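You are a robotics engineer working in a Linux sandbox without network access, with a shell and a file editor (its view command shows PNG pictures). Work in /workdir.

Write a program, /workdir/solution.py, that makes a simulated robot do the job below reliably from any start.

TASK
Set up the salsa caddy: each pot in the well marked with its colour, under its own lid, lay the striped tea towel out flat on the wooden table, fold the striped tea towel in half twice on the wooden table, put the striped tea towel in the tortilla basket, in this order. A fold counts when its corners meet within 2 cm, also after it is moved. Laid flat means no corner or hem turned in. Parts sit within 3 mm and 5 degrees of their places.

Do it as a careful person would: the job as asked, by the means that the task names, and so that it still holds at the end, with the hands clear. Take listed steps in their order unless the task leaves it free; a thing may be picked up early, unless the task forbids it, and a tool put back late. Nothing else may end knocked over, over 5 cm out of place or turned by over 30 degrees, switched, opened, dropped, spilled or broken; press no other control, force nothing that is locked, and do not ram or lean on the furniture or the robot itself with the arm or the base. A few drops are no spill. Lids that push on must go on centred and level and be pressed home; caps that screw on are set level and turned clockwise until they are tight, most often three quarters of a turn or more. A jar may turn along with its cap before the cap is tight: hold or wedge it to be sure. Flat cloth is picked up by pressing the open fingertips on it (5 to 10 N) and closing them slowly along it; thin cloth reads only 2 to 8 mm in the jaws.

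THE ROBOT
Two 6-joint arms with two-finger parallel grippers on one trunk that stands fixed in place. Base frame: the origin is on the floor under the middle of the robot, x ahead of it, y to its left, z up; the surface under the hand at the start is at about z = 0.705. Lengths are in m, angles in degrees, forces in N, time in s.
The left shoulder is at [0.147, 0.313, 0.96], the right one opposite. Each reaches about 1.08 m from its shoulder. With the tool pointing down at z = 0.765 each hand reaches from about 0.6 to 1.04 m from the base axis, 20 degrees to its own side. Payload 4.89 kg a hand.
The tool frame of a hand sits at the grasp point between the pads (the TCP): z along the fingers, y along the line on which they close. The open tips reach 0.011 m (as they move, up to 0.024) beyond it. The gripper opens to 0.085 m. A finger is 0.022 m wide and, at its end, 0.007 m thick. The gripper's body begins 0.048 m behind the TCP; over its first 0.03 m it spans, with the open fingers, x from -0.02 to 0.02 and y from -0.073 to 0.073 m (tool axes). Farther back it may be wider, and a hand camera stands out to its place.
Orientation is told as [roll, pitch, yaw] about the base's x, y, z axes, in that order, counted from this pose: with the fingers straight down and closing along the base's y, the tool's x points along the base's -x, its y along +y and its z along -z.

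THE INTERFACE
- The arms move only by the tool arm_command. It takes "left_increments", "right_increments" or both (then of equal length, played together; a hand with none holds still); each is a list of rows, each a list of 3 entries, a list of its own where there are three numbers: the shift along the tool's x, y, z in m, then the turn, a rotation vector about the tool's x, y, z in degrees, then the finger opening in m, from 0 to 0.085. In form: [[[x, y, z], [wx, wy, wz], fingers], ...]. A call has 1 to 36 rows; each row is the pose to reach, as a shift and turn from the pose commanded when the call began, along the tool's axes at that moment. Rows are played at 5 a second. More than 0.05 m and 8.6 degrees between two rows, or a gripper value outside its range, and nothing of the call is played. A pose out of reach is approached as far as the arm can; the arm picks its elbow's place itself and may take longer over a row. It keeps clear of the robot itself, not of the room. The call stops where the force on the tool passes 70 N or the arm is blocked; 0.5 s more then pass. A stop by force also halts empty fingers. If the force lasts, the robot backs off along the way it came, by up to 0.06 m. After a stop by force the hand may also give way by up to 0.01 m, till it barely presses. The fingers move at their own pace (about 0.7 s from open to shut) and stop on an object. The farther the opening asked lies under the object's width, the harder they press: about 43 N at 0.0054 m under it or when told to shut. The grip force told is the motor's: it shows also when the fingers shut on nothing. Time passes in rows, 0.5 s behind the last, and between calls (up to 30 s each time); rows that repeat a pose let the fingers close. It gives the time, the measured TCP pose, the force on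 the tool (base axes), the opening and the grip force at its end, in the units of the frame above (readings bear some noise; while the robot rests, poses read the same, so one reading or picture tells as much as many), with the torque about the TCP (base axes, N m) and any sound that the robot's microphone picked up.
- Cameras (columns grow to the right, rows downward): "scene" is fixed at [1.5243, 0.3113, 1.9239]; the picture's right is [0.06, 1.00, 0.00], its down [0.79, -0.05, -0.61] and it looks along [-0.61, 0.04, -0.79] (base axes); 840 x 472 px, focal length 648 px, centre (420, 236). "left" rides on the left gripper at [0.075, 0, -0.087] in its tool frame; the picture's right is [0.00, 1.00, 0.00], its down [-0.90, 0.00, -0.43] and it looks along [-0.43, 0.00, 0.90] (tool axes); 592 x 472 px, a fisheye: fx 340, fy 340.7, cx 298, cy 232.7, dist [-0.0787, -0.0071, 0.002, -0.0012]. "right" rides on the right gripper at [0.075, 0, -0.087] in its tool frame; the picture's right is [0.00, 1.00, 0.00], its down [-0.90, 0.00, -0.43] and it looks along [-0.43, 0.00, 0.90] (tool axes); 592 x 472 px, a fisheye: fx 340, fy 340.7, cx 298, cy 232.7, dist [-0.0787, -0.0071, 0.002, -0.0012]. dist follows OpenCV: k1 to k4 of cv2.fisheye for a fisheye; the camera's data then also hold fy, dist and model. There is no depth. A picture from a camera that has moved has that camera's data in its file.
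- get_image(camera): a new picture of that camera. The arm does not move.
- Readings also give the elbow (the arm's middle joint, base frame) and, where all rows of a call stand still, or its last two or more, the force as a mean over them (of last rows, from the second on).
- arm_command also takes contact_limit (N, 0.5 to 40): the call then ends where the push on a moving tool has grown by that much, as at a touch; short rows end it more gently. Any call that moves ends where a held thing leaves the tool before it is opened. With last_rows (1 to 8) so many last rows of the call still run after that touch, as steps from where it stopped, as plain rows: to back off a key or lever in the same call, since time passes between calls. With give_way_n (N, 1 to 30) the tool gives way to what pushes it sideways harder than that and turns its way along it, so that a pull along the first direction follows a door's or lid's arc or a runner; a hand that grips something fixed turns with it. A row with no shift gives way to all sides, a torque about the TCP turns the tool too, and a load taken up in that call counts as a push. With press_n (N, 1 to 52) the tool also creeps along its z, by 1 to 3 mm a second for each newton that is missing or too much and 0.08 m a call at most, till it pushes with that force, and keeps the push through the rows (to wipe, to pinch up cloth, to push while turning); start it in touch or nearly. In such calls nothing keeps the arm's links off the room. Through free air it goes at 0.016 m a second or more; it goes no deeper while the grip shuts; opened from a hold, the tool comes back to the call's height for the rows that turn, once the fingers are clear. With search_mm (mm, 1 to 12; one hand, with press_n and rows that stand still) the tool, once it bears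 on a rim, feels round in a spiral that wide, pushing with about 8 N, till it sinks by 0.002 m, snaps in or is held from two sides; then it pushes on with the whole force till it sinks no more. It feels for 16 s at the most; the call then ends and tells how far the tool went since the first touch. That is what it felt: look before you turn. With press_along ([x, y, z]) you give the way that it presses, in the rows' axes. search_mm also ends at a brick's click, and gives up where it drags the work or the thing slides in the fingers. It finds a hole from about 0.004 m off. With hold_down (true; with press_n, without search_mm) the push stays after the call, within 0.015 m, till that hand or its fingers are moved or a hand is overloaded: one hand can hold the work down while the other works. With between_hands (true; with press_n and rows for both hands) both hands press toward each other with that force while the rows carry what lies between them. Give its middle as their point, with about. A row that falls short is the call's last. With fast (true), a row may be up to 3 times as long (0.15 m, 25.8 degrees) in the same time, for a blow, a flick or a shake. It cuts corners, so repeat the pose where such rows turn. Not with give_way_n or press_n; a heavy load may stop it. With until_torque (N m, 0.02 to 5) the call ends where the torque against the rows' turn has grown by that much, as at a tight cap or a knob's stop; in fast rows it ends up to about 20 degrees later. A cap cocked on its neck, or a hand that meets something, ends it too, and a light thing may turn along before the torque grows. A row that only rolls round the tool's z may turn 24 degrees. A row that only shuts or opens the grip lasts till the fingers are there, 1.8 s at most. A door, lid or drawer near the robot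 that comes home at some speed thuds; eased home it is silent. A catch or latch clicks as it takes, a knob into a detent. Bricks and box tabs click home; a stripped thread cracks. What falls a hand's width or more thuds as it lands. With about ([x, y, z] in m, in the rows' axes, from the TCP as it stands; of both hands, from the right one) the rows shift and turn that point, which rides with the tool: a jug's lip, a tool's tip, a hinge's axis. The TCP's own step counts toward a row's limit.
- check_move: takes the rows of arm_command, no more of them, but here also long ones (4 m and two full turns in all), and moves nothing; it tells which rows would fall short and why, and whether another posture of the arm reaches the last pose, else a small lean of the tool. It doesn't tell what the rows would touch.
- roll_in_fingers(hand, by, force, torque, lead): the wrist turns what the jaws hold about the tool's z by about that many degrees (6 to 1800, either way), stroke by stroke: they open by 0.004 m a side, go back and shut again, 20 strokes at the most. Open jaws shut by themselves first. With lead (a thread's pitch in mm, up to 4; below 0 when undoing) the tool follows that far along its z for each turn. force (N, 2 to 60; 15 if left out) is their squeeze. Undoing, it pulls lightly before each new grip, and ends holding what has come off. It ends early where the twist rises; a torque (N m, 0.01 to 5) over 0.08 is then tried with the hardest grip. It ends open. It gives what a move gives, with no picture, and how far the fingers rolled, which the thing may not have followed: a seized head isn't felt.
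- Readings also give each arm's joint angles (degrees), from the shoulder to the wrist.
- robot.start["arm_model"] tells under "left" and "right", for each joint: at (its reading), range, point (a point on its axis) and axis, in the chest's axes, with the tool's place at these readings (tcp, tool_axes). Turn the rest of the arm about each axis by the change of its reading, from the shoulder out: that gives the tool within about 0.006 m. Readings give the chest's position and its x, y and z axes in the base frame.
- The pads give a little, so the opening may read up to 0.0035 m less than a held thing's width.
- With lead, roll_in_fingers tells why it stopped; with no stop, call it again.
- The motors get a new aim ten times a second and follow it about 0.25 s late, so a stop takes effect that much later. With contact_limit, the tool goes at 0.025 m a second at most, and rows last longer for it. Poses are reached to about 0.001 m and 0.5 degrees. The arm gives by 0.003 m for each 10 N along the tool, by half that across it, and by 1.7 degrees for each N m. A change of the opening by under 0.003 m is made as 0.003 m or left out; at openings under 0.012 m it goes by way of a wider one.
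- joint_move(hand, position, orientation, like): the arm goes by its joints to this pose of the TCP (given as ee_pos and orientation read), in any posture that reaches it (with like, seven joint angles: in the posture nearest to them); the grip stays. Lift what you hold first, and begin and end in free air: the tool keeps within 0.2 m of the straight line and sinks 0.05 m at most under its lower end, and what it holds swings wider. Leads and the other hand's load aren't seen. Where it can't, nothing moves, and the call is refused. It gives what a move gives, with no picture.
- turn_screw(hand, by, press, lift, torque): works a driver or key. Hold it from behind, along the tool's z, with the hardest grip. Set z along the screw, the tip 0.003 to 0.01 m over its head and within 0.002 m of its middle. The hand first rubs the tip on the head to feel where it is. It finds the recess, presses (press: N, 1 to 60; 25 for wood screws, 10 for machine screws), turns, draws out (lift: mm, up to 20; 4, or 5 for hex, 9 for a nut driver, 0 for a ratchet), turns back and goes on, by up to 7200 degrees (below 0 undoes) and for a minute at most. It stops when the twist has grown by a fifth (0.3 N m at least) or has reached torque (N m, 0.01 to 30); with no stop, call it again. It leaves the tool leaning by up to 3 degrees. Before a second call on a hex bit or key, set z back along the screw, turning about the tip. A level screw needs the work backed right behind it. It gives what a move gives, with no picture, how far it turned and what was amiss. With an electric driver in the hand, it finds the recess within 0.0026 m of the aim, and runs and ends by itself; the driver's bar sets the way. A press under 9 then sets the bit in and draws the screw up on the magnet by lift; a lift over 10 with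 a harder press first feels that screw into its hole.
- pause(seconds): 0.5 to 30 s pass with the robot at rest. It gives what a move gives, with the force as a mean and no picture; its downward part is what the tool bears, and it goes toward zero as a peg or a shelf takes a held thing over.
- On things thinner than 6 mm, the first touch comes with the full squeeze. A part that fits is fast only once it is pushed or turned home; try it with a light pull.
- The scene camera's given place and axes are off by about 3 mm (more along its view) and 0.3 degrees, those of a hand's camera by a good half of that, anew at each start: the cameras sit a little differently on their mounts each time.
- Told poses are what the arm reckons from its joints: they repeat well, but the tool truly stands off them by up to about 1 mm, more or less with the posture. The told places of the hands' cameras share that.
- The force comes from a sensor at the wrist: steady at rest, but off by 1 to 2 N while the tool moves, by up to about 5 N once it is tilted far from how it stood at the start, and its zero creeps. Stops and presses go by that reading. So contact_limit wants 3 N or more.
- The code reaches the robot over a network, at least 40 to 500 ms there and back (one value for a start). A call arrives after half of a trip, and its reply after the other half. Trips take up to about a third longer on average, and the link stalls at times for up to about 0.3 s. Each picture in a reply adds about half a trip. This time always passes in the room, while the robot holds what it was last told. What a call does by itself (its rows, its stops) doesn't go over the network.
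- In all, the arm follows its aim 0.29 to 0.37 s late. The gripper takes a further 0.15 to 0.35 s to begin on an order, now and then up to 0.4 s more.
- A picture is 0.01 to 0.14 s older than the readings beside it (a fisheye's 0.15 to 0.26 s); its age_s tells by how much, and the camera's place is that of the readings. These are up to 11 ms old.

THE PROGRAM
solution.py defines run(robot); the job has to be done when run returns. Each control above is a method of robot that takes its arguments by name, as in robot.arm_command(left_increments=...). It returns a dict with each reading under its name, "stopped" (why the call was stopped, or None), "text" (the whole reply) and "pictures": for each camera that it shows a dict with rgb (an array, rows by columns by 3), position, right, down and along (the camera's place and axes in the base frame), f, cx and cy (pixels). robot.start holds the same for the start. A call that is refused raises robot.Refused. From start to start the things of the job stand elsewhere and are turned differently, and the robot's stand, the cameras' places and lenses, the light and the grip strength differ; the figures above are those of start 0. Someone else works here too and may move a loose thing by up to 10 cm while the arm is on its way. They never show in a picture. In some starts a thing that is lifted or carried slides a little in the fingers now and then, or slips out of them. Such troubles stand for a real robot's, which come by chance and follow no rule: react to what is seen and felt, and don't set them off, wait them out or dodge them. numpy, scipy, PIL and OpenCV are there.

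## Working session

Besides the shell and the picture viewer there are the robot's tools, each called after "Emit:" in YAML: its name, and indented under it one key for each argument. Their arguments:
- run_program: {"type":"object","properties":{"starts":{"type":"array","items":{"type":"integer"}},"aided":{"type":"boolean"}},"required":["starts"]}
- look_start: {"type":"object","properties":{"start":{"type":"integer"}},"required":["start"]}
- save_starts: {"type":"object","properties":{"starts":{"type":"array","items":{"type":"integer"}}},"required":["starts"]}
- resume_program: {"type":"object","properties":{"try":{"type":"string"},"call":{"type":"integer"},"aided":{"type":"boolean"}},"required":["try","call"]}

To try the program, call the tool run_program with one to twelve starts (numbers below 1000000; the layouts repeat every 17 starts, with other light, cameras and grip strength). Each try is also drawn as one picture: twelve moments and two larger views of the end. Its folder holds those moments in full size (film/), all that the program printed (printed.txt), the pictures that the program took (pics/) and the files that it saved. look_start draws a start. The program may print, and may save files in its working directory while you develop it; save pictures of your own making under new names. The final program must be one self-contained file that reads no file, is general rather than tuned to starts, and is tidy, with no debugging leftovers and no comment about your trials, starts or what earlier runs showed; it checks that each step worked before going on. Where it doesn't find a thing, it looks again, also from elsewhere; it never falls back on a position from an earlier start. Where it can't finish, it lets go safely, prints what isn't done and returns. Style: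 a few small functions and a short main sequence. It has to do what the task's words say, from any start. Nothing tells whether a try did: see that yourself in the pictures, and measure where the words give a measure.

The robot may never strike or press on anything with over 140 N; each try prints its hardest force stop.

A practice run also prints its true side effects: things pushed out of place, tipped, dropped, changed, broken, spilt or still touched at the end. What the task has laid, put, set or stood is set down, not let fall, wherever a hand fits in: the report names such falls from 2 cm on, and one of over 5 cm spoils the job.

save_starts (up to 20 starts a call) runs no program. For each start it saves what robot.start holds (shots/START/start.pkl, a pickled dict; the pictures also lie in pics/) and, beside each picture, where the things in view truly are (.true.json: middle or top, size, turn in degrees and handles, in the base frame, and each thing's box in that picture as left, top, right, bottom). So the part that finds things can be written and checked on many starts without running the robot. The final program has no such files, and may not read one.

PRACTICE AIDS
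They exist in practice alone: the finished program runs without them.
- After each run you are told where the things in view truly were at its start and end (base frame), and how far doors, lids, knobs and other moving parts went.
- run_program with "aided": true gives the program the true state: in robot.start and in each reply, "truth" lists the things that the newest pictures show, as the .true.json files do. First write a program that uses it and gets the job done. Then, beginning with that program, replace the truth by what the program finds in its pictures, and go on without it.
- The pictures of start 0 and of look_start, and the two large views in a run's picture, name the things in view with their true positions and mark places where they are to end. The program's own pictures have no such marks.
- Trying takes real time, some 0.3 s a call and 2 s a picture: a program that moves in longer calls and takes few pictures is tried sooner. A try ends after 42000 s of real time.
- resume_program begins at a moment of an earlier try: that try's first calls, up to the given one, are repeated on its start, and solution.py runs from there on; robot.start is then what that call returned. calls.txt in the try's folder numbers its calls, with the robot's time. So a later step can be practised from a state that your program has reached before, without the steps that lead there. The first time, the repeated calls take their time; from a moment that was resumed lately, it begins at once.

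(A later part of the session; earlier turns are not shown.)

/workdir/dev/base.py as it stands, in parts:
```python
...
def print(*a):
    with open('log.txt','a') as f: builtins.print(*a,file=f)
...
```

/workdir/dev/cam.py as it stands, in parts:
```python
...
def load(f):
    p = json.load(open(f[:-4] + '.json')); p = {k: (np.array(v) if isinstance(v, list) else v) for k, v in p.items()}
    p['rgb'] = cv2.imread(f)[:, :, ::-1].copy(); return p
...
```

```bash
cd /workdir; grep -v TOWEL runs/089_start141/log.txt | cut -c1-170 | sed -n 1,260p
```

```text
#1 t=2/7 l [0.5752,0.5794,1.0499] o=[0.0,-0.1,-0.1] F=[0.2,0.1,0.1] w=0.0852 g=0.0  
#1 t=2/7 r [0.4498,-0.25,1.1003] o=[0.2,-0.1,0.0] F=[-0.2,0.4,-0.5] w=0.0852 g=0.0  
#2 t=3/10 l [0.575,0.5797,1.0498] o=[0.0,-0.1,-0.1] F=[-0.1,-0.1,0.1] w=0.0852 g=0.0  
#3 PIC left
#4 t=5/18 l [0.5677,0.522,1.05] o=[0.1,-0.1,0.0] F=[-0.2,0.7,0.2] w=0.0852 g=0.0  
#5 PIC left
MISSING [('pot', 'red'), ('pot', 'yellow'), ('pot', 'green'), ('lid', 'red'), ('lid', 'yellow'), ('lid', 'green')]
#6 t=8/31 l [0.6679,0.6658,0.8564] o=[-0.1,0.1,-0.1] F=[0.0,0.6,0.5] w=0.0852 g=0.0  
#7 PIC left
#8 t=10/39 l [0.6653,0.6879,0.8003] o=[-18.3,-1.0,0.4] F=[-0.4,-0.2,0.7] w=0.0852 g=0.1  
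#9 t=12/48 l [0.6663,0.6737,0.7569] o=[-18.3,-1.0,0.4] F=[-0.6,0.1,0.8] w=0.0852 g=0.0 {'contact_limit': 6} 
#10 t=14/57 l [0.6663,0.6737,0.7568] o=[-18.2,-1.0,0.4] F=[-0.7,-0.1,0.5] w=0.054 g=15.6  
#11 t=16/67 l [0.6661,0.6739,0.8302] o=[0.1,0.0,0.0] F=[-0.7,0.5,-0.9] w=0.054 g=16.4  
#12 t=19/82 l [0.4733,0.5252,0.8299] o=[-0.1,0.1,89.9] F=[0.2,0.0,-0.7] w=0.054 g=16.1  
#13 PIC left
   aim [0.0001, -0.0011, -0.0205] [-0.001, -0.004, 1.0] [0.0019, -0.0024, 0.0018] 0.98
#14 t=21/95 l [0.4753,0.449,0.7803] o=[0.0,0.0,90.0] F=[0.3,-0.1,0.1] w=0.054 g=16.0  
#15 t=24/110 l [0.4751,0.4488,0.7634] o=[0.1,0.0,90.0] F=[-0.2,0.1,0.8] w=0.054 g=16.0 {'contact_limit': 4} stopped in row 11 (left hand): the force on the tool changed b
#16 t=25/117 l [0.475,0.4488,0.7633] o=[-0.1,0.0,90.0] F=[-2.2,-0.4,9.1] w=0.054 g=15.8  
   insert [0.0003, 0.0002, 0.0002] [-2.0, -0.5, 8.3] [-0.05, -0.07, 0.0]
#17 t=27/125 l [0.4751,0.4488,0.7634] o=[0.0,0.0,90.0] F=[-0.3,0.0,0.8] w=0.0691 g=0.0  
#18 t=29/132 l [0.4747,0.4486,0.83] o=[0.0,0.0,90.0] F=[-0.4,0.0,0.1] w=0.0852 g=0.0  
#19 t=32/142 l [0.5683,0.5201,1.0507] o=[-0.1,-0.1,-0.1] F=[-0.3,0.2,0.3] w=0.0852 g=0.0  
#20 PIC left
   shown pot red [-0.001, -0.0, 0.002] 0.72 True
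MISSING [('pot', 'yellow'), ('pot', 'green'), ('lid', 'red'), ('lid', 'yellow'), ('lid', 'green')]
#21 t=35/154 l [0.6825,0.4156,0.8661] o=[0.0,0.0,0.0] F=[-0.2,-0.1,0.2] w=0.0852 g=0.1  
#22 PIC left
#23 t=36/160 l [0.6846,0.4148,0.8061] o=[0.0,0.1,0.0] F=[-0.1,0.0,0.2] w=0.0852 g=0.0  
#24 t=39/169 l [0.6843,0.4146,0.7614] o=[0.0,0.1,0.0] F=[-0.2,0.5,0.6] w=0.0852 g=0.1 {'contact_limit': 6} 
#25 t=42/180 l [0.6843,0.4146,0.7613] o=[0.0,0.1,0.0] F=[0.0,0.6,0.3] w=0.054 g=16.1  
#26 t=43/187 l [0.6841,0.4146,0.83] o=[0.0,0.1,0.0] F=[0.0,0.0,-0.4] w=0.054 g=16.0  
#27 t=46/203 l [0.4732,0.5972,0.8305] o=[-0.1,0.0,90.2] F=[-0.3,0.1,-0.2] w=0.054 g=15.4  
#28 PIC left
   aim [-0.0001, -0.0008, -0.0209] [0.002, -0.013, 1.0] [0.0011, -0.0029, 0.0011] 1.0
#29 t=48/216 l [0.4747,0.5196,0.7804] o=[-0.1,0.0,90.2] F=[-0.2,0.4,-0.1] w=0.054 g=16.3  
#30 t=50/224 l [0.4753,0.5195,0.7746] o=[-0.1,0.1,90.2] F=[0.4,-0.9,-0.2] w=0.054 g=16.3 {'contact_limit': 4} stopped in row 6 (left hand): the force on the tool changed 
#31 t=51/230 l [0.4752,0.5192,0.7742] o=[-0.2,0.0,90.1] F=[0.8,-5.1,6.9] w=0.054 g=16.1  
   insert [0.0006, -0.0004, 0.0117] [0.4, -4.2, 7.1] [0.05, -0.07, -0.01]
#32 t=53/237 l [0.4747,0.5193,0.7773] o=[-0.1,0.0,90.2] F=[-0.2,-0.2,-0.7] w=0.054 g=15.7  
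#33 t=54/243 l [0.4747,0.5189,0.774] o=[-0.1,0.0,90.2] F=[0.3,-0.7,0.0] w=0.054 g=15.8 {'contact_limit': 4} stopped in row 4 (left hand): the force on the tool changed by
#34 t=55/250 l [0.475,0.5183,0.7733] o=[-0.1,0.0,90.2] F=[1.4,-3.3,5.2] w=0.054 g=15.6  
   insert [-0.0, -0.001, 0.0111] [1.1, -2.6, 5.2] [-0.08, 0.09, 0.02]
#35 t=56/257 l [0.4745,0.5191,0.776] o=[-0.1,0.0,90.2] F=[-0.2,-0.2,-0.8] w=0.054 g=16.4  
#36 t=58/264 l [0.4753,0.5185,0.7732] o=[-0.1,0.0,90.2] F=[0.2,-0.3,0.0] w=0.054 g=15.5 {'contact_limit': 4} stopped in row 4 (left hand): the force on the tool changed b
#37 t=59/270 l [0.4754,0.5179,0.7723] o=[0.0,0.1,90.2] F=[-1.1,-5.1,6.2] w=0.054 g=15.5  
   insert [0.0006, -0.0014, 0.0103] [-1.3, -4.8, 6.2] [0.0, 0.05, 0.08]
#38 t=60/277 l [0.475,0.5182,0.7756] o=[-0.1,0.0,90.2] F=[0.0,0.3,-1.0] w=0.054 g=15.4  
#39 t=62/284 l [0.4755,0.5177,0.772] o=[-0.1,0.1,90.2] F=[0.4,-0.3,-0.1] w=0.054 g=15.5 {'contact_limit': 4} stopped in row 4 (left hand): the force on the tool changed b
#40 t=63/291 l [0.4756,0.5177,0.772] o=[0.0,-0.1,90.2] F=[-0.8,-1.0,5.2] w=0.054 g=15.1  
   insert [0.0008, -0.0022, 0.0091] [-1.2, -0.7, 5.3] [0.05, 0.09, 0.01]
#41 t=64/297 l [0.4755,0.5177,0.7747] o=[-0.1,0.0,90.2] F=[-0.2,0.5,-0.7] w=0.054 g=15.4  
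#42 t=66/302 l [0.4756,0.5175,0.7717] o=[0.0,0.0,90.2] F=[-0.2,0.3,0.1] w=0.054 g=15.3 {'contact_limit': 4} stopped in row 4 (left hand): the force on the tool changed by
#43 t=67/307 l [0.4757,0.5172,0.7714] o=[0.1,-0.1,90.2] F=[-1.1,-2.1,8.2] w=0.054 g=15.9  
   insert [0.0009, -0.0024, 0.0088] [-0.9, -2.4, 8.1] [0.07, 0.16, 0.03]
#44 t=68/313 l [0.4757,0.5174,0.7744] o=[-0.1,0.0,90.2] F=[-0.5,0.8,-0.4] w=0.054 g=15.6  
#45 t=70/319 l [0.4756,0.517,0.7714] o=[0.0,0.0,90.2] F=[-0.3,-0.6,0.7] w=0.054 g=16.0 {'contact_limit': 4} stopped in row 4 (left hand): the force on the tool changed by
#46 t=71/325 l [0.4757,0.5166,0.771] o=[0.1,-0.1,90.2] F=[-1.0,-2.2,7.5] w=0.054 g=16.3  
   insert [0.0009, -0.0029, 0.0085] [-0.7, -1.6, 6.8] [-0.03, 0.09, 0.01]
#47 t=72/330 l [0.4762,0.516,0.7737] o=[-0.1,0.0,90.2] F=[-0.5,0.0,-0.8] w=0.054 g=15.6  
#48 t=73/336 l [0.4761,0.5156,0.7701] o=[-0.1,0.0,90.2] F=[-0.7,-0.2,-0.1] w=0.054 g=16.0 {'contact_limit': 4} stopped in row 4 (left hand): the force on the tool changed
#49 t=75/341 l [0.4762,0.5156,0.77] o=[0.0,-0.1,90.2] F=[-3.9,-3.0,5.8] w=0.054 g=16.1  
   insert [0.0014, -0.0043, 0.0072] [-3.2, -2.8, 5.9] [0.1, 0.01, 0.04]
#50 t=76/347 l [0.4762,0.5157,0.7718] o=[-0.1,0.0,90.2] F=[0.0,-0.2,-0.9] w=0.054 g=15.9  
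#51 t=77/353 l [0.4761,0.5155,0.7683] o=[-0.1,0.0,90.2] F=[-0.3,0.2,-0.2] w=0.054 g=15.5 {'contact_limit': 4} stopped in row 4 (left hand): the force on the tool changed 
#52 t=79/359 l [0.4763,0.5156,0.7674] o=[-0.1,0.1,90.1] F=[-1.1,0.9,5.2] w=0.054 g=15.7  
   insert [0.0014, -0.0044, 0.0054] [-0.8, 0.7, 5.4] [-0.1, 0.04, -0.01]
#53 t=80/365 l [0.4763,0.5156,0.7674] o=[-0.1,0.0,90.2] F=[0.0,0.3,0.5] w=0.0691 g=0.1  
#54 t=82/369 l [0.4761,0.5157,0.8356] o=[-0.2,0.0,90.2] F=[0.1,0.3,0.0] w=0.0852 g=0.0  
#55 t=86/377 l [0.5693,0.5215,1.0503] o=[0.1,0.1,-0.2] F=[-0.6,0.0,0.0] w=0.0852 g=0.0  
#56 PIC left
   shown pot red [-0.001, 0.0, 0.002] 0.72 True
   shown pot yellow [-0.0, -0.0, 0.002] 0.74 True
MISSING [('pot', 'green'), ('lid', 'red'), ('lid', 'yellow'), ('lid', 'green')]
#57 t=88/386 l [0.67,0.5364,0.8556] o=[0.0,0.2,-0.2] F=[-0.4,0.2,0.4] w=0.0852 g=0.1  
#58 PIC left
#59 t=89/390 l [0.6678,0.5374,0.8051] o=[0.0,0.0,-0.1] F=[-0.1,-0.3,0.3] w=0.0852 g=0.1  
#60 t=92/397 l [0.6673,0.5371,0.7595] o=[0.0,0.1,-0.1] F=[-0.9,0.3,0.7] w=0.0852 g=0.0 {'contact_limit': 6} 
#61 t=94/405 l [0.6672,0.5371,0.7595] o=[0.0,0.1,-0.1] F=[-0.3,0.6,0.5] w=0.054 g=15.1  
#62 t=96/409 l [0.6673,0.5372,0.8295] o=[0.0,0.1,-0.1] F=[-0.5,0.3,-0.6] w=0.054 g=16.1  
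#63 t=99/420 l [0.4745,0.6677,0.8301] o=[0.2,0.0,90.0] F=[0.1,0.0,-0.6] w=0.054 g=15.5  
#64 PIC left
   aim [-0.0, -0.0011, -0.0233] [0.004, -0.018, 1.0] [0.0012, -0.0025, 0.001] 0.97
#65 t=101/432 l [0.4751,0.5907,0.7829] o=[0.2,-0.1,89.9] F=[0.1,0.3,-0.3] w=0.054 g=15.0  
#66 t=103/441 l [0.4756,0.5907,0.7762] o=[0.1,0.0,89.9] F=[0.1,-0.6,0.4] w=0.054 g=15.2 {'contact_limit': 4} stopped in row 6 (left hand): the force on the tool changed b
#67 t=104/447 l [0.4757,0.5906,0.7728] o=[0.1,0.0,89.9] F=[0.6,-0.7,-0.4] w=0.054 g=15.9  
   insert [0.0003, 0.0001, 0.0109] [0.5, -0.1, -0.8] [-0.09, 0.03, -0.01]
#68 t=106/457 l [0.4761,0.5907,0.7664] o=[0.2,-0.1,89.9] F=[-0.4,0.5,0.2] w=0.054 g=15.5 {'contact_limit': 4} stopped in row 6 (left hand): the force on the tool changed 
#69 t=107/463 l [0.4759,0.5907,0.7663] o=[0.0,0.0,89.9] F=[-2.1,-0.1,8.2] w=0.054 g=16.3  
   insert [0.0008, 0.0001, 0.0011] [-1.7, -0.6, 8.0] [-0.07, -0.07, -0.01]
#70 t=109/471 l [0.4759,0.5907,0.7663] o=[0.0,0.0,89.9] F=[0.0,0.1,0.3] w=0.0701 g=0.1  
#71 t=110/476 l [0.4757,0.5905,0.8331] o=[0.0,0.0,89.9] F=[-0.3,-0.2,-0.2] w=0.0852 g=0.1  
#72 t=114/486 l [0.5694,0.522,1.0497] o=[0.1,0.3,0.1] F=[-0.3,0.1,-0.1] w=0.0852 g=0.0  
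#73 PIC left
   shown pot red [0.001, -0.0, 0.001] 0.72 True
   shown pot yellow [0.001, -0.0, 0.003] 0.72 True
   shown pot green [0.001, 0.001, 0.001] 0.69 True
MISSING [('lid', 'red'), ('lid', 'yellow'), ('lid', 'green')]
#74 t=117/500 l [0.5675,0.5401,0.8551] o=[0.0,0.4,0.2] F=[-0.3,0.1,0.2] w=0.0852 g=0.1  
#75 PIC left
#76 t=119/509 l [0.5677,0.5405,0.8009] o=[0.0,0.3,-0.1] F=[-0.4,0.4,0.8] w=0.0499 g=0.1  
#77 t=122/518 l [0.5677,0.5404,0.7564] o=[0.0,0.3,-0.1] F=[-0.4,0.2,0.6] w=0.0499 g=0.1 {'contact_limit': 6} 
#78 t=123/525 l [0.5676,0.5404,0.7563] o=[0.0,0.3,-0.1] F=[-0.5,0.1,0.3] w=0.0161 g=19.8  
#79 t=125/532 l [0.5679,0.5406,0.8396] o=[0.0,0.3,-0.1] F=[-0.4,0.2,-0.2] w=0.0161 g=19.2  
#80 t=128/545 l [0.4728,0.5271,0.8401] o=[0.0,-0.1,89.9] F=[0.3,0.6,-0.2] w=0.0161 g=18.8  
#81 PIC left
   aim [-0.0002, 0.0005, -0.0246] [0.016, -0.026, 1.0] [0.0026, -0.0024, 0.0027] 0.97
#82 t=130/556 l [0.475,0.449,0.8121] o=[0.0,-0.1,89.9] F=[-0.1,0.2,0.0] w=0.0161 g=18.9  
#83 t=132/568 l [0.4748,0.4489,0.8016] o=[0.0,-0.1,89.9] F=[0.5,0.1,0.9] w=0.0161 g=19.1 {'contact_limit': 4} stopped in row 9 (left hand): the force on the tool changed 
#84 t=134/575 l [0.4749,0.4489,0.8015] o=[-0.1,-0.1,89.9] F=[-1.3,0.0,8.3] w=0.0161 g=19.0  
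   insert [-0.0005, -0.0002, 0.0013] [-1.8, -0.1, 7.4] [-0.07, 0.03, 0.01]
#85 t=136/583 l [0.4749,0.4489,0.8015] o=[0.0,-0.1,89.9] F=[-0.1,0.7,0.4] w=0.0316 g=0.0  
#86 t=137/590 l [0.4751,0.449,0.8684] o=[0.0,0.1,89.8] F=[-0.2,0.5,-0.1] w=0.0848 g=0.1  
#87 t=141/599 l [0.5679,0.5223,1.0504] o=[-0.1,0.1,0.2] F=[-0.2,0.6,-0.2] w=0.0848 g=0.1  
#88 PIC left
   shown lid red [-0.0, -0.0, 0.005] 0.58 False
   shown pot yellow [0.0, -0.002, 0.002] 0.7 True
   shown pot green [0.001, -0.0, 0.0] 0.71 True
MISSING [('lid', 'yellow'), ('lid', 'green')]
#89 t=144/610 l [0.5655,0.661,0.8531] o=[-0.2,0.2,0.2] F=[-0.6,0.5,0.4] w=0.0848 g=0.1  
#90 PIC left
#91 t=145/617 l [0.5634,0.6854,0.7945] o=[-19.6,-1.3,0.2] F=[-0.8,-0.3,0.6] w=0.0499 g=0.0  
#92 t=148/625 l [0.5647,0.6698,0.7518] o=[-19.5,-1.3,0.3] F=[-0.8,-0.1,0.6] w=0.0496 g=0.0 {'contact_limit': 6} 
#93 t=150/634 l [0.5647,0.6701,0.7519] o=[-19.5,-1.3,0.3] F=[-0.5,0.5,0.9] w=0.0156 g=20.1  
#94 t=152/643 l [0.5647,0.6693,0.8404] o=[0.0,0.1,0.1] F=[0.2,0.4,0.2] w=0.0072 g=0.1  stopped in row 4 (left hand): the held thing left the tool; the commanded pose is n
#95 t=154/650 l [0.568,0.5241,1.0504] o=[0.1,0.0,0.1] F=[-0.8,0.5,0.0] w=0.0072 g=0.1  
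#96 PIC left
   shown lid red [-0.001, 0.001, 0.004] 0.65 False
   shown pot yellow [-0.0, -0.001, 0.003] 0.69 True
   shown pot green [-0.0, 0.001, 0.0] 0.75 True
MISSING [('lid', 'yellow'), ('lid', 'green')]
#97 t=156/659 l [0.6887,0.5219,1.0503] o=[0.0,0.2,0.1] F=[0.2,0.4,0.3] w=0.0072 g=0.2  
#98 PIC left
#99 t=158/669 l [0.5686,0.3225,1.05] o=[0.0,0.0,0.1] F=[-0.6,0.3,0.2] w=0.0072 g=0.1  
#100 PIC left
#101 t=161/679 l [0.5683,0.7225,1.0494] o=[-0.2,0.1,0.1] F=[-0.6,0.0,0.3] w=0.0072 g=0.1  
#102 PIC left
#103 t=163/686 l [0.4481,0.5222,1.0497] o=[0.0,0.0,0.1] F=[-0.2,0.7,0.4] w=0.0072 g=0.0  
#104 PIC left
#105 t=166/695 l [0.5642,0.8005,0.8518] o=[-0.2,0.0,15.1] F=[-0.2,-0.1,0.6] w=0.0852 g=0.1  
#106 PIC left
#107 t=169/705 l [0.5643,0.8004,0.8518] o=[-0.1,-0.1,-75.1] F=[-0.4,0.4,0.6] w=0.0852 g=0.1  
#108 PIC left
#109 t=173/714 l [0.564,0.7943,0.8063] o=[-0.2,-0.1,15.1] F=[-0.6,0.5,0.5] w=0.0496 g=0.1  
#110 t=176/720 l [0.5639,0.7943,0.7617] o=[-0.3,-0.1,15.0] F=[-0.6,0.4,0.4] w=0.0496 g=0.1 {'contact_limit': 6} 
#111 t=178/727 l [0.5639,0.7945,0.7629] o=[0.2,-0.1,15.1] F=[-0.6,-0.3,3.4] w=0.0149 g=18.6  
#112 t=180/733 l [0.5639,0.7947,0.8405] o=[0.0,0.2,15.1] F=[-0.2,0.9,-0.3] w=0.0108 g=15.2  
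#113 t=183/741 l [0.4738,0.5968,0.8399] o=[-0.1,0.0,90.2] F=[-0.3,0.4,0.1] w=0.0108 g=14.5  
#114 PIC left
   aim [0.0001, -0.0025, -0.0262] [-0.031, 0.087, 0.996] [0.0023, -0.0035, 0.0021] 0.95
#115 t=184/748 l [0.474,0.5967,0.8399] o=[-0.1,0.0,90.2] F=[-0.2,0.6,0.9] w=0.0319 g=0.0  
#116 t=186/753 l [0.4738,0.5965,0.9104] o=[0.0,0.0,90.2] F=[0.0,0.0,0.2] w=0.0852 g=0.1  
#117 t=190/759 l [0.5686,0.5221,1.05] o=[0.0,-0.2,-0.1] F=[-0.2,0.4,0.5] w=0.0852 g=0.1  
#118 PIC left
   shown lid red [-0.001, 0.0, 0.003] 0.57 False
   shown pot yellow [0.001, -0.001, 0.002] 0.68 True
   shown pot green [0.001, 0.0, -0.001] 0.36 True
MISSING [('pot', 'green'), ('lid', 'yellow'), ('lid', 'green')]
#119 t=192/766 l [0.6887,0.5224,1.0496] o=[0.0,0.0,0.0] F=[-0.1,0.7,0.6] w=0.0852 g=0.2  
#120 PIC left
#121 t=194/772 l [0.5692,0.3218,1.0504] o=[0.2,-0.2,0.1] F=[0.1,0.5,0.3] w=0.0852 g=0.1  
#122 PIC left
#123 t=198/783 l [0.5693,0.7215,1.0499] o=[0.1,-0.1,0.1] F=[-0.4,0.6,0.6] w=0.0852 g=0.0  
#124 PIC left
#125 t=202/795 l [0.4728,0.5902,0.8622] o=[-0.1,-0.1,-60.0] F=[0.0,0.5,0.3] w=0.0852 g=0.1  
#126 PIC left
#127 t=204/801 l [0.475,0.5941,0.8105] o=[-0.2,-0.1,-60.0] F=[0.0,0.3,0.5] w=0.0852 g=0.1  
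#128 t=206/808 l [0.4752,0.5943,0.7666] o=[-0.1,-0.1,-60.0] F=[-0.1,0.5,0.3] w=0.0852 g=0.1 {'contact_limit': 6} 
#129 t=208/820 l [0.475,0.5943,0.7656] o=[-0.1,-0.1,-60.0] F=[-0.8,0.4,0.6] w=0.054 g=15.3  
#130 t=210/827 l [0.4748,0.5942,0.8298] o=[-0.1,-0.1,-60.0] F=[-0.5,0.2,-1.1] w=0.054 g=15.5  
#131 t=211/834 l [0.4739,0.5175,0.8304] o=[0.2,-0.1,-89.9] F=[-0.1,0.5,-0.9] w=0.054 g=16.0  
#132 PIC left
   aim [-0.0001, 0.0057, -0.0062] [-0.008, 0.086, 0.996] [0.0026, 0.0009, 0.0014] 0.95
#133 t=214/846 l [0.4775,0.5883,0.7704] o=[0.3,5.1,-89.8] F=[-3.0,3.1,12.9] w=0.0536 g=16.3  
#134 t=215/855 l [0.4773,0.5879,0.767] o=[-0.3,4.8,-89.9] F=[0.4,1.2,-0.9] w=0.0536 g=15.6 {'contact_limit': 4} stopped in row 3 (left hand): the force on the tool change
#135 t=216/863 l [0.4767,0.5875,0.7657] o=[0.0,4.9,-89.8] F=[-1.1,0.7,3.1] w=0.0536 g=16.0  
   insert [0.0006, 0.0011, 0.0189] [-1.5, -0.5, 4.0] [0.04, -0.09, 0.0]
#136 t=217/872 l [0.4758,0.5868,0.7698] o=[-0.1,4.9,-89.8] F=[-0.4,0.8,-0.6] w=0.0536 g=15.6  
#137 t=219/881 l [0.4764,0.5871,0.7659] o=[-0.1,4.9,-89.8] F=[0.3,0.1,0.4] w=0.0536 g=15.3 {'contact_limit': 4} stopped in row 4 (left hand): the force on the tool change
#138 t=220/890 l [0.4764,0.587,0.7659] o=[-0.1,4.9,-89.8] F=[1.9,1.7,5.3] w=0.0536 g=15.1  
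   insert [-0.0003, 0.0003, 0.0178] [1.6, 1.6, 4.9] [-0.1, 0.07, -0.01]
#139 t=221/900 l [0.4764,0.5872,0.7678] o=[-0.1,4.9,-89.8] F=[-0.4,0.4,-0.8] w=0.0536 g=15.3  
#140 t=223/909 l [0.4765,0.5873,0.7657] o=[0.0,4.9,-89.8] F=[-0.5,0.3,1.0] w=0.0536 g=15.4 {'contact_limit': 4} stopped in row 4 (left hand): the force on the tool change
#141 t=224/921 l [0.4767,0.5874,0.7658] o=[-0.2,4.8,-89.9] F=[-1.8,0.0,8.7] w=0.0536 g=15.6  
   insert [-0.0002, 0.0005, 0.0176] [-1.3, -0.3, 7.7] [-0.09, -0.14, -0.02]
#142 t=225/931 l [0.4765,0.5875,0.768] o=[-0.6,4.9,-89.9] F=[0.1,0.2,-0.9] w=0.0536 g=15.5  
#143 t=227/940 l [0.4766,0.5877,0.7656] o=[-0.6,4.9,-89.9] F=[0.5,0.5,1.0] w=0.0536 g=15.4 {'contact_limit': 4} stopped in row 4 (left hand): the force on the tool change
#144 t=228/950 l [0.4766,0.5877,0.7655] o=[-0.6,4.8,-89.9] F=[-1.0,0.4,8.4] w=0.0536 g=15.7  
   insert [-0.0001, 0.0009, 0.0175] [-1.5, -0.1, 7.4] [-0.08, 0.04, -0.02]
#145 t=229/959 l [0.4756,0.5881,0.7675] o=[-0.6,4.9,-89.9] F=[-0.2,0.7,-0.9] w=0.0536 g=15.1  
#146 t=230/968 l [0.4755,0.5883,0.7655] o=[-0.7,4.9,-89.9] F=[0.3,0.6,0.6] w=0.0536 g=15.3 {'contact_limit': 4} stopped in row 3 (left hand): the force on the tool change
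#147 t=232/977 l [0.4756,0.5883,0.7654] o=[-0.8,4.9,-89.9] F=[0.1,0.7,5.3] w=0.0536 g=16.0  
   insert [-0.0012, 0.0015, 0.0174] [-0.2, 0.1, 4.7] [-0.12, 0.16, 0.01]
#148 t=233/986 l [0.476,0.5886,0.7677] o=[-0.6,4.9,-89.9] F=[-0.1,0.7,-0.8] w=0.0536 g=15.6  
#149 t=234/995 l [0.4759,0.5885,0.7653] o=[-0.7,4.9,-89.9] F=[0.7,0.6,0.6] w=0.0536 g=16.1 {'contact_limit': 4} stopped in row 4 (left hand): the force on the tool change
#150 t=236/1004 l [0.4761,0.5886,0.7652] o=[-0.8,4.9,-89.9] F=[0.8,0.7,5.4] w=0.0536 g=15.8  
   insert [-0.0008, 0.0017, 0.0172] [0.1, 0.1, 4.8] [-0.12, 0.18, 0.01]
#151 t=237/1013 l [0.4766,0.5891,0.7677] o=[-0.6,4.9,-89.9] F=[0.0,0.4,-1.1] w=0.0536 g=16.0  
#152 t=238/1022 l [0.4763,0.5894,0.765] o=[-0.6,4.9,-89.9] F=[-0.6,0.5,0.6] w=0.0536 g=15.4 {'contact_limit': 4} stopped in row 4 (left hand): the force on the tool chang
#153 t=239/1030 l [0.4764,0.5894,0.765] o=[-0.7,5.0,-89.9] F=[-3.6,2.2,5.7] w=0.0536 g=15.0  
   insert [-0.0004, 0.0026, 0.0169] [-3.0, 1.7, 5.1] [-0.02, 0.06, 0.0]
#154 t=241/1039 l [0.4764,0.5891,0.767] o=[-0.6,4.9,-89.9] F=[-0.4,0.4,-0.9] w=0.0536 g=15.1  
#155 t=242/1048 l [0.4764,0.5895,0.7649] o=[-0.6,4.9,-89.9] F=[-0.7,0.5,0.6] w=0.0536 g=15.4 {'contact_limit': 4} stopped in row 4 (left hand): the force on the tool chan
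#156 t=243/1058 l [0.4764,0.5896,0.7649] o=[-0.6,4.8,-89.9] F=[-1.9,0.5,8.3] w=0.0536 g=15.1  
   insert [-0.0003, 0.0027, 0.0168] [-1.2, 0.0, 7.7] [-0.11, 0.06, 0.01]
#157 t=244/1067 l [0.4771,0.5903,0.767] o=[-0.6,4.9,-89.9] F=[0.0,0.5,-0.8] w=0.0536 g=15.6  
#158 t=246/1075 l [0.476,0.5905,0.8297] o=[0.2,0.2,-89.9] F=[-0.2,0.4,-0.8] w=0.0536 g=15.1  
#159 t=249/1097 l [0.5681,0.5219,1.0503] o=[0.0,0.1,-0.1] F=[-0.5,0.4,-0.9] w=0.0536 g=14.8  
#160 PIC left
#161 t=253/1123 l [0.4741,0.6668,0.8304] o=[-0.3,0.2,90.0] F=[0.1,0.2,-1.1] w=0.0536 g=15.4  
#162 PIC left
   aim [-0.0007, -0.0061, -0.0195] [0.024, -0.027, 0.999] [0.0009, -0.0023, 0.0006] 1.0
#163 t=255/1140 l [0.476,0.5962,0.778] o=[-1.5,1.5,90.0] F=[-0.3,0.5,-0.6] w=0.0536 g=15.2  
#164 t=257/1157 l [0.4759,0.5959,0.7657] o=[-1.5,1.5,90.0] F=[0.5,0.1,0.4] w=0.0536 g=15.4 {'contact_limit': 4} stopped in row 9 (left hand): the force on the tool change
#165 t=258/1165 l [0.476,0.5961,0.7656] o=[-1.4,1.5,90.1] F=[1.5,-3.0,8.2] w=0.0536 g=15.8  
   insert [0.0003, -0.0004, 0.0048] [1.0, -3.1, 7.8] [-0.09, 0.15, 0.07]
#166 t=260/1177 l [0.476,0.596,0.7657] o=[-1.4,1.5,90.0] F=[0.2,0.5,0.5] w=0.0703 g=0.2  
#167 t=262/1183 l [0.4752,0.5961,0.8328] o=[-1.5,1.4,90.0] F=[0.2,0.4,-0.1] w=0.0852 g=0.1  
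#168 t=265/1195 l [0.5689,0.5224,1.0506] o=[-0.1,-0.3,-0.2] F=[-0.4,0.4,-0.1] w=0.0852 g=0.1  
#169 PIC left
   shown lid red [-0.0, 0.001, 0.004] 0.53 False
   shown pot yellow [0.0, -0.001, 0.0] 0.66 True
   shown pot green [0.003, 0.003, -0.003] 0.21 True
MISSING [('pot', 'green'), ('lid', 'yellow'), ('lid', 'green')]
#170 t=268/1207 l [0.6872,0.523,1.0506] o=[-0.2,-0.1,-0.1] F=[0.1,0.4,-0.4] w=0.0852 g=0.1  
#171 PIC left
#172 t=271/1220 l [0.5671,0.3225,1.0506] o=[-0.2,-0.1,-0.1] F=[0.3,1.0,0.3] w=0.0852 g=0.0  
#173 PIC left
#174 t=274/1232 l [0.5683,0.7227,1.0497] o=[-0.3,-0.1,-0.1] F=[-0.1,0.0,0.6] w=0.0852 g=0.2  
#175 PIC left
#176 t=276/1243 l [0.4471,0.5227,1.0493] o=[0.0,-0.2,0.0] F=[0.2,0.4,0.5] w=0.0852 g=0.1  
#177 PIC left
#178 t=280/1256 l [0.8172,0.3715,1.051] o=[-0.1,0.0,-0.1] F=[0.4,0.4,0.1] w=0.0852 g=0.1  
#179 PIC left
#180 t=282/1265 l [0.8177,0.6718,1.0507] o=[-0.3,-0.1,-0.1] F=[-0.3,0.6,0.5] w=0.0852 g=0.1  
#181 PIC left
Stopped because the green pot is not to be seen. Not done: set up the salsa caddy; lay out, fold and stow the tea towel.
#182 t=283/1272 l [0.8181,0.6723,1.0504] o=[-0.2,-0.1,-0.1] F=[0.0,0.8,0.5] w=0.0852 g=0.0  
#182 t=283/1272 r [0.45,-0.2502,1.1007] o=[0.0,0.0,0.0] F=[0.0,0.3,-0.2] w=0.0852 g=0.1  
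```

```bash
cd /workdir; cat m.py; ls runs/089_start141/pics | sed -n 1,80p | grep png | tr '\n' ' '; python3 - <<'E'
import json
for n in (88,90,96,102,106,108,114,118):
    T=json.load(open(f'runs/089_start141/truth{n:03d}.json'))
    print(n,[(t['name'],t.get('middle'),{k:v for k,v in t.items() if k not in('name','middle','size','box','turn','boxes')}) for t in T if 'lid' in t['name']])
E
```

```text
import sys,cv2,numpy as np,glob
# m.py out cols height files...
out,cols,h=sys.argv[1],int(sys.argv[2]),int(sys.argv[3])
ims=[]
for f in sys.argv[4:]:
    a=cv2.imread(f); a=cv2.resize(a,(int(a.shape[1]*h/a.shape[0]),h),interpolation=cv2.INTER_AREA)
    p=f.split('/'); cv2.putText(a,(p[1].split('_')[-1][5:]+':' if p[0]=='runs' else '')+p[-1][:-4],(4,14),0,.45,(0,255,255),1); ims.append(a)
rows=[np.hstack(ims[i:i+cols]) for i in range(0,len(ims),cols)]
w=max(r.shape[1] for r in rows)
cv2.imwrite(out,np.vstack([np.pad(r,((0,0),(0,w-r.shape[1]),(0,0))) for r in rows]))
000_left.png 000_right.png 000_scene.png 003_left.png 005_left.png 008_left.png 015_left.png 025_left.png 027_left.png 035_left.png 070_left.png 072_left.png 080_left.png 091_left.png 093_left.png 100_left.png 109_left.png 112_left.png 119_left.png 121_left.png 123_left.png 126_left.png 128_left.png 130_left.png 132_left.png 140_left.png 144_left.png 146_left.png 149_left.png 151_left.png 153_left.png 160_left.png 191_left.png 193_left.png 201_left.png 203_left.png 206_left.png 208_left.png 210_left.png 212_left.png 88 [('salsa lid', None, {'centre': [0.574, 0.394, 0.726], 'yaw': -50.0, 'tilt': 19, 'foot_top_z': [0.7, 0.752]}), ('salsa lid', None, {'centre': [0.568, 0.658, 0.726], 'yaw': 167.0, 'tilt': 21, 'foot_top_z': [0.701, 0.752]}), ('salsa lid', None, {'centre': [0.474, 0.452, 0.773], 'yaw': -39.0, 'tilt':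 0, 'foot_top_z': [0.759, 0.788]})]
90 [('salsa lid', None, {'centre': [0.574, 0.394, 0.726], 'yaw': -50.0, 'tilt': 19, 'foot_top_z': [0.7, 0.752]}), ('salsa lid', None, {'centre': [0.568, 0.658, 0.726], 'yaw': 167.0, 'tilt': 21, 'foot_top_z': [0.701, 0.752]}), ('salsa lid', None, {'centre': [0.474, 0.452, 0.773], 'yaw': -39.0, 'tilt': 0, 'foot_top_z': [0.759, 0.788]})]
96 [('salsa lid', None, {'centre': [0.574, 0.394, 0.726], 'yaw': -50.0, 'tilt': 19, 'foot_top_z': [0.7, 0.752]}), ('salsa lid', None, {'centre': [0.565, 0.788, 0.719], 'yaw': -174.0, 'tilt': 138, 'foot_top_z': [0.69, 0.748]}), ('salsa lid', None, {'centre': [0.474, 0.452, 0.773], 'yaw': -39.0, 'tilt': 0, 'foot_top_z': [0.759, 0.788]})]
102 [('salsa lid', None, {'centre': [0.574, 0.394, 0.726], 'yaw': -50.0, 'tilt': 19, 'foot_top_z': [0.7, 0.752]}), ('salsa lid', None, {'centre': [0.565, 0.788, 0.719], 'yaw': -174.0, 'tilt': 138, 'foot_top_z': [0.69, 0.748]}), ('salsa lid', None, {'centre': [0.474, 0.452, 0.773], 'yaw': -39.0, 'tilt': 0, 'foot_top_z': [0.759, 0.788]})]
106 [('salsa lid', None, {'centre': [0.574, 0.394, 0.726], 'yaw': -50.0, 'tilt': 19, 'foot_top_z': [0.7, 0.752]}), ('salsa lid', None, {'centre': [0.565, 0.788, 0.719], 'yaw': -174.0, 'tilt': 138, 'foot_top_z': [0.69, 0.748]}), ('salsa lid', None, {'centre': [0.474, 0.452, 0.773], 'yaw': -39.0, 'tilt': 0, 'foot_top_z': [0.759, 0.788]})]
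108 [('salsa lid', None, {'centre': [0.574, 0.394, 0.726], 'yaw': -50.0, 'tilt': 19, 'foot_top_z': [0.7, 0.752]}), ('salsa lid', None, {'centre': [0.565, 0.788, 0.719], 'yaw': -174.0, 'tilt': 138, 'foot_top_z': [0.69, 0.748]}), ('salsa lid', None, {'centre': [0.474, 0.452, 0.773], 'yaw': -39.0, 'tilt': 0, 'foot_top_z': [0.759, 0.788]})]
114 [('salsa lid', None, {'centre': [0.574, 0.394, 0.726], 'yaw': -50.0, 'tilt': 19, 'foot_top_z': [0.7, 0.752]}), ('salsa lid', None, {'centre': [0.473, 0.597, 0.792], 'yaw': -94.0, 'tilt': 112, 'foot_top_z': [0.757, 0.827]}), ('salsa lid', None, {'centre': [0.474, 0.452, 0.773], 'yaw': -39.0, 'tilt': 0, 'foot_top_z': [0.759, 0.788]})]
118 [('salsa lid', None, {'centre': [0.574, 0.394, 0.726], 'yaw': -50.0, 'tilt': 19, 'foot_top_z': [0.7, 0.752]}), ('salsa lid', None, {'centre': [0.491, 0.594, 0.761], 'yaw': -141.0, 'tilt': 180, 'foot_top_z': [0.747, 0.776]}), ('salsa lid', None, {'centre': [0.474, 0.452, 0.773], 'yaw': -39.0, 'tilt': 0, 'foot_top_z': [0.759, 0.788]})]
```

```bash
cd /workdir; d=runs/089_start141/pics; python3 m.py viz/a.png 3 400 $d/112_left.png $d/119_left.png $d/126_left.png $d/130_left.png $d/132_left.png $d/140_left.png; ls $d | grep png | tr '\n' ' '; grep -n "tilt" runs/089_start1*/truth005.json | head -0; python3 - <<'E'
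import json,glob
for f in sorted(glob.glob('runs/089_start*/truth003.json')):
    T=json.load(open(f)); print(f[14:17],[(t['name'][6:],t['tilt']) for t in T if t['name'] in('salsa lid','salsa pot')])
E
grep -c "left the tool" runs/089_start*/log.txt; grep "left the tool" runs/0*_start*/log.txt | cut -c1-140 | tail -40
```

```text
000_left.png 000_right.png 000_scene.png 003_left.png 005_left.png 008_left.png 015_left.png 025_left.png 027_left.png 035_left.png 070_left.png 072_left.png 080_left.png 091_left.png 093_left.png 100_left.png 109_left.png 112_left.png 119_left.png 121_left.png 123_left.png 126_left.png 128_left.png 130_left.png 132_left.png 140_left.png 144_left.png 146_left.png 149_left.png 151_left.png 153_left.png 160_left.png 191_left.png 193_left.png 201_left.png 203_left.png 206_left.png 208_left.png 210_left.png 212_left.png 214_left.png 138 [('pot', 0), ('lid', 0), ('pot', 16), ('lid', 15), ('pot', 0), ('lid', 0)]
139 [('pot', 0), ('lid', 0), ('pot', 0), ('lid', 0), ('pot', 0), ('lid', 0)]
140 [('pot', 0), ('lid', 0), ('pot', 0), ('lid', 17), ('pot', 0), ('lid', 0)]
141 [('pot', 0), ('lid', 19), ('pot', 0), ('lid', 21), ('pot', 19), ('lid', 0)]
142 [('pot', 0), ('lid', 0), ('pot', 0), ('lid', 0), ('pot', 0), ('lid', 0)]
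143 [('pot', 0), ('lid', 0), ('pot', 0), ('lid', 0), ('pot', 0), ('lid', 0)]
144 [('pot', 0), ('lid', 0), ('pot', 0), ('lid', 0), ('pot', 0), ('lid', 0)]
145 [('pot', 0), ('lid', 0), ('pot', 0), ('lid', 0), ('pot', 0), ('lid', 0)]
146 [('pot', 0), ('lid', 22), ('pot', 0), ('lid', 0), ('pot', 0), ('lid', 0)]
147 [('pot', 0), ('lid', 0), ('pot', 17), ('lid', 19), ('pot', 0), ('lid', 0)]
148 [('pot', 0), ('lid', 21), ('pot', 0), ('lid', 0), ('pot', 0), ('lid', 0)]
149 [('pot', 0), ('lid', 0), ('pot', 14), ('lid', 0), ('pot', 13), ('lid', 0)]
runs/089_start138/log.txt:2
runs/089_start139/log.txt:0
runs/089_start140/log.txt:0
runs/089_start141/log.txt:1
runs/089_start142/log.txt:0
runs/089_start143/log.txt:0
runs/089_start144/log.txt:0
runs/089_start145/log.txt:0
runs/089_start146/log.txt:0
runs/089_start147/log.txt:0
runs/089_start148/log.txt:0
runs/089_start149/log.txt:1
runs/007_start7/log.txt:#44 t=76/223 l [0.6575,0.5368,0.8399] o=[-0.2,0.0,90.1] F=[0.9,0.1,0.8] w=0.0085 g=0.1  stopped in row 6 (left hand)
runs/008_start20/log.txt:#12 t=19/63 l [0.7573,0.569,0.8293] o=[0.3,0.0,-63.4] F=[0.4,0.2,0.0] w=0.0476 g=0.0  stopped in row 5 (left hand):
runs/008_start22/log.txt:#46 t=88/357 l [0.5748,0.5117,0.8306] o=[0.2,-0.2,47.5] F=[-0.1,-0.3,0.0] w=0.048 g=0.0  stopped in row 7 (left han
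runs/008_start22/log.txt:#56 t=107/427 l [0.613,0.4759,0.8299] o=[-0.2,0.2,14.8] F=[-0.1,-0.1,-0.4] w=0.048 g=0.0  stopped in row 3 (left ha
runs/009_start0/log.txt:#94 t=228/1760 l [0.5649,0.5543,0.7571] o=[0.0,0.1,-15.3] F=[1.0,0.4,-0.2] w=0.0 g=34.8  stopped in row 3 (left hand
runs/009_start0/log.txt:#94 t=228/1760 r [0.454,0.1794,0.7512] o=[-0.1,-0.2,-15.6] F=[0.0,0.1,-0.7] w=0.0029 g=5.1  stopped in row 3 (left h
runs/009_start11/log.txt:#60 t=130/997 l [0.6066,0.3437,0.7553] o=[-0.1,0.3,-5.1] F=[-0.7,-0.1,-0.8] w=0.0 g=0.0  stopped in row 3 (left han
runs/009_start11/log.txt:#60 t=130/997 r [0.5588,0.0288,0.7553] o=[-0.1,-0.2,-4.5] F=[-0.1,-0.4,-0.2] w=0.0031 g=22.8  stopped in row 3 (lef
runs/009_start14/log.txt:#59 t=116/720 l [0.7975,0.5259,0.7597] o=[0.0,0.3,-66.5] F=[-0.5,0.1,-0.1] w=0.0 g=23.4  stopped in row 3 (left han
runs/009_start14/log.txt:#69 t=138/787 l [0.7974,0.5269,0.7568] o=[0.1,0.0,-69.2] F=[0.4,0.1,-0.2] w=0.0 g=21.3  stopped in row 3 (left hand
runs/009_start14/log.txt:#76 t=157/841 l [0.8086,0.4342,0.7671] o=[-0.2,-1.5,-1.7] F=[0.3,0.1,3.5] w=0.0405 g=0.1 {'press_n': 6} stopped in 
runs/009_start14/log.txt:#76 t=157/841 r [0.776,0.0408,0.7422] o=[-0.1,0.5,-1.6] F=[0.3,-1.1,0.6] w=0.04 g=0.1 {'press_n': 6} stopped in row
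runs/009_start14/log.txt:#78 t=161/859 l [0.8078,0.4132,0.7894] o=[0.0,-1.2,-1.6] F=[-0.1,0.1,-0.4] w=0.0 g=23.4  stopped in row 3 (left han
runs/009_start14/log.txt:#78 t=161/859 r [0.7761,0.0601,0.7661] o=[0.0,0.4,-1.6] F=[0.1,-0.3,0.4] w=0.0 g=23.5  stopped in row 3 (left hand)
runs/009_start29/log.txt:#26 t=40/111 l [0.7785,0.5163,0.8288] o=[-0.2,0.1,30.2] F=[-0.1,0.2,0.1] w=0.048 g=0.2  stopped in row 3 (left hand
runs/013_start35/log.txt:#117 t=272/2918 l [0.6762,0.118,1.1367] o=[-0.2,0.2,-18.2] F=[0.1,-0.4,0.0] w=0.0 g=16.3  stopped in row 10 (left h
runs/013_start35/log.txt:#117 t=272/2918 r [0.6103,-0.3033,1.0805] o=[0.1,-0.2,-0.4] F=[0.5,0.2,-0.2] w=0.0852 g=0.1  stopped in row 10 (lef
runs/013_start41/log.txt:#103 t=214/2117 l [0.7579,0.4317,0.7533] o=[0.3,0.0,-2.4] F=[-1.2,0.9,2.5] w=0.0435 g=0.1 {'press_n': 6} stopped in
runs/013_start41/log.txt:#103 t=214/2117 r [0.7068,0.0338,0.7461] o=[-0.2,0.2,-2.8] F=[0.1,-0.3,-0.1] w=0.0403 g=0.0 {'press_n': 6} stopped 
runs/013_start41/log.txt:#105 t=217/2140 l [0.7572,0.4149,0.7551] o=[0.3,0.0,-2.3] F=[-0.9,0.8,0.6] w=0.025 g=15.6  stopped in row 1 (left h
runs/013_start41/log.txt:#105 t=217/2140 r [0.7078,0.0509,0.7403] o=[-0.3,0.2,-2.8] F=[-0.1,-0.2,-0.6] w=0.0 g=22.1  stopped in row 1 (left 
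runs/013_start41/log.txt:#106 t=218/2147 l [0.7567,0.415,0.7705] o=[0.3,-0.1,-2.3] F=[-0.9,-0.3,-0.9] w=0.0131 g=0.2  stopped in row 2 (left
runs/013_start41/log.txt:#106 t=218/2147 r [0.7077,0.0509,0.755] o=[-0.3,0.2,-2.8] F=[-0.1,0.4,-0.7] w=0.0 g=21.4  stopped in row 2 (left ha
runs/023_start39/log.txt:#24 t=217/272 r [0.402,0.1191,0.727] o=[0.0,-0.1,0.0] F=[0.6,0.0,-0.5] w=0.0547 g=2.2  stopped in row 3 (right hand
runs/049_start73/log.txt:#216 t=480/3506 l [0.5078,0.2369,0.9976] o=[0.0,0.1,15.5] F=[-0.2,0.7,-0.3] w=0.0 g=0.1  stopped in row 12 (left ha
runs/049_start73/log.txt:#216 t=480/3506 r [0.5273,-0.0376,1.0267] o=[0.0,0.0,0.0] F=[0.0,0.4,0.1] w=0.0024 g=11.6  stopped in row 12 (left 
runs/049_start73/log.txt:#239 t=530/4070 r [0.486,0.1626,0.7655] o=[0.0,0.1,-30.1] F=[0.0,0.0,0.5] w=0.0 g=2.3  stopped in row 3 (right hand
runs/068_start39/log.txt:#7 t=159/54 r [0.3302,0.1196,0.7314] o=[25.1,0.2,-90.0] F=[0.0,0.4,0.7] w=0.0166 g=0.0  stopped in row 7 (right han
runs/068_start39/log.txt:#14 t=169/152 l [0.5225,0.1205,0.7298] o=[0.0,12.2,-0.8] F=[0.3,0.2,0.8] w=0.0326 g=0.0 {'press_n': 8} stopped in r
runs/075_start74/log.txt:#147 t=336/2046 l [0.919,0.2818,0.762] o=[-25.0,0.1,91.3] F=[-1.5,-0.7,1.4] w=0.0 g=16.7  stopped in row 4 (left ha
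runs/075_start77/log.txt:#314 t=738/4681 l [0.4346,0.2159,0.9214] o=[0.3,11.9,77.6] F=[-0.7,-0.4,-1.0] w=0.0044 g=7.8  stopped in row 20 (ri
runs/075_start77/log.txt:#314 t=738/4681 r [0.3916,0.022,0.9203] o=[0.2,-0.1,77.5] F=[-0.1,-0.9,-0.2] w=0.0 g=25.3  stopped in row 20 (right
runs/075_start79/log.txt:#114 t=252/1629 l [0.5886,0.1997,0.92] o=[-0.4,12.4,15.1] F=[0.4,-0.5,-1.1] w=0.004 g=13.6  stopped in row 10 (righ
runs/075_start79/log.txt:#114 t=252/1629 r [0.3952,0.1449,0.9201] o=[0.0,0.1,15.4] F=[0.0,0.2,0.2] w=0.0008 g=0.0  stopped in row 10 (right 
runs/075_start80/log.txt:#376 t=805/4740 l [0.4007,0.27,0.9214] o=[0.1,11.5,85.7] F=[0.1,-0.2,0.3] w=0.0035 g=23.5  stopped in row 22 (right
runs/075_start80/log.txt:#376 t=805/4740 r [0.3864,0.0697,0.9211] o=[0.1,0.1,86.1] F=[-0.3,0.8,-0.3] w=0.0 g=0.1  stopped in row 22 (right h
runs/089_start138/log.txt:#421 t=987/8609 l [0.5189,0.268,0.921] o=[0.0,12.0,41.0] F=[0.4,0.4,0.6] w=0.0022 g=33.9  stopped in row 14 (right
runs/089_start138/log.txt:#421 t=987/8609 r [0.3733,0.14,0.9201] o=[0.1,0.3,41.0] F=[0.2,0.2,-0.3] w=0.0 g=27.5  stopped in row 14 (right ha
runs/089_start141/log.txt:#94 t=152/643 l [0.5647,0.6693,0.8404] o=[0.0,0.1,0.1] F=[0.2,0.4,0.2] w=0.0072 g=0.1  stopped in row 4 (left hand
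runs/089_start149/log.txt:#35 t=58/218 l [0.8169,0.4456,0.8295] o=[0.0,0.1,4.1] F=[-0.3,-0.2,-0.4] w=0.0476 g=0.0  stopped in row 1 (left ha
```

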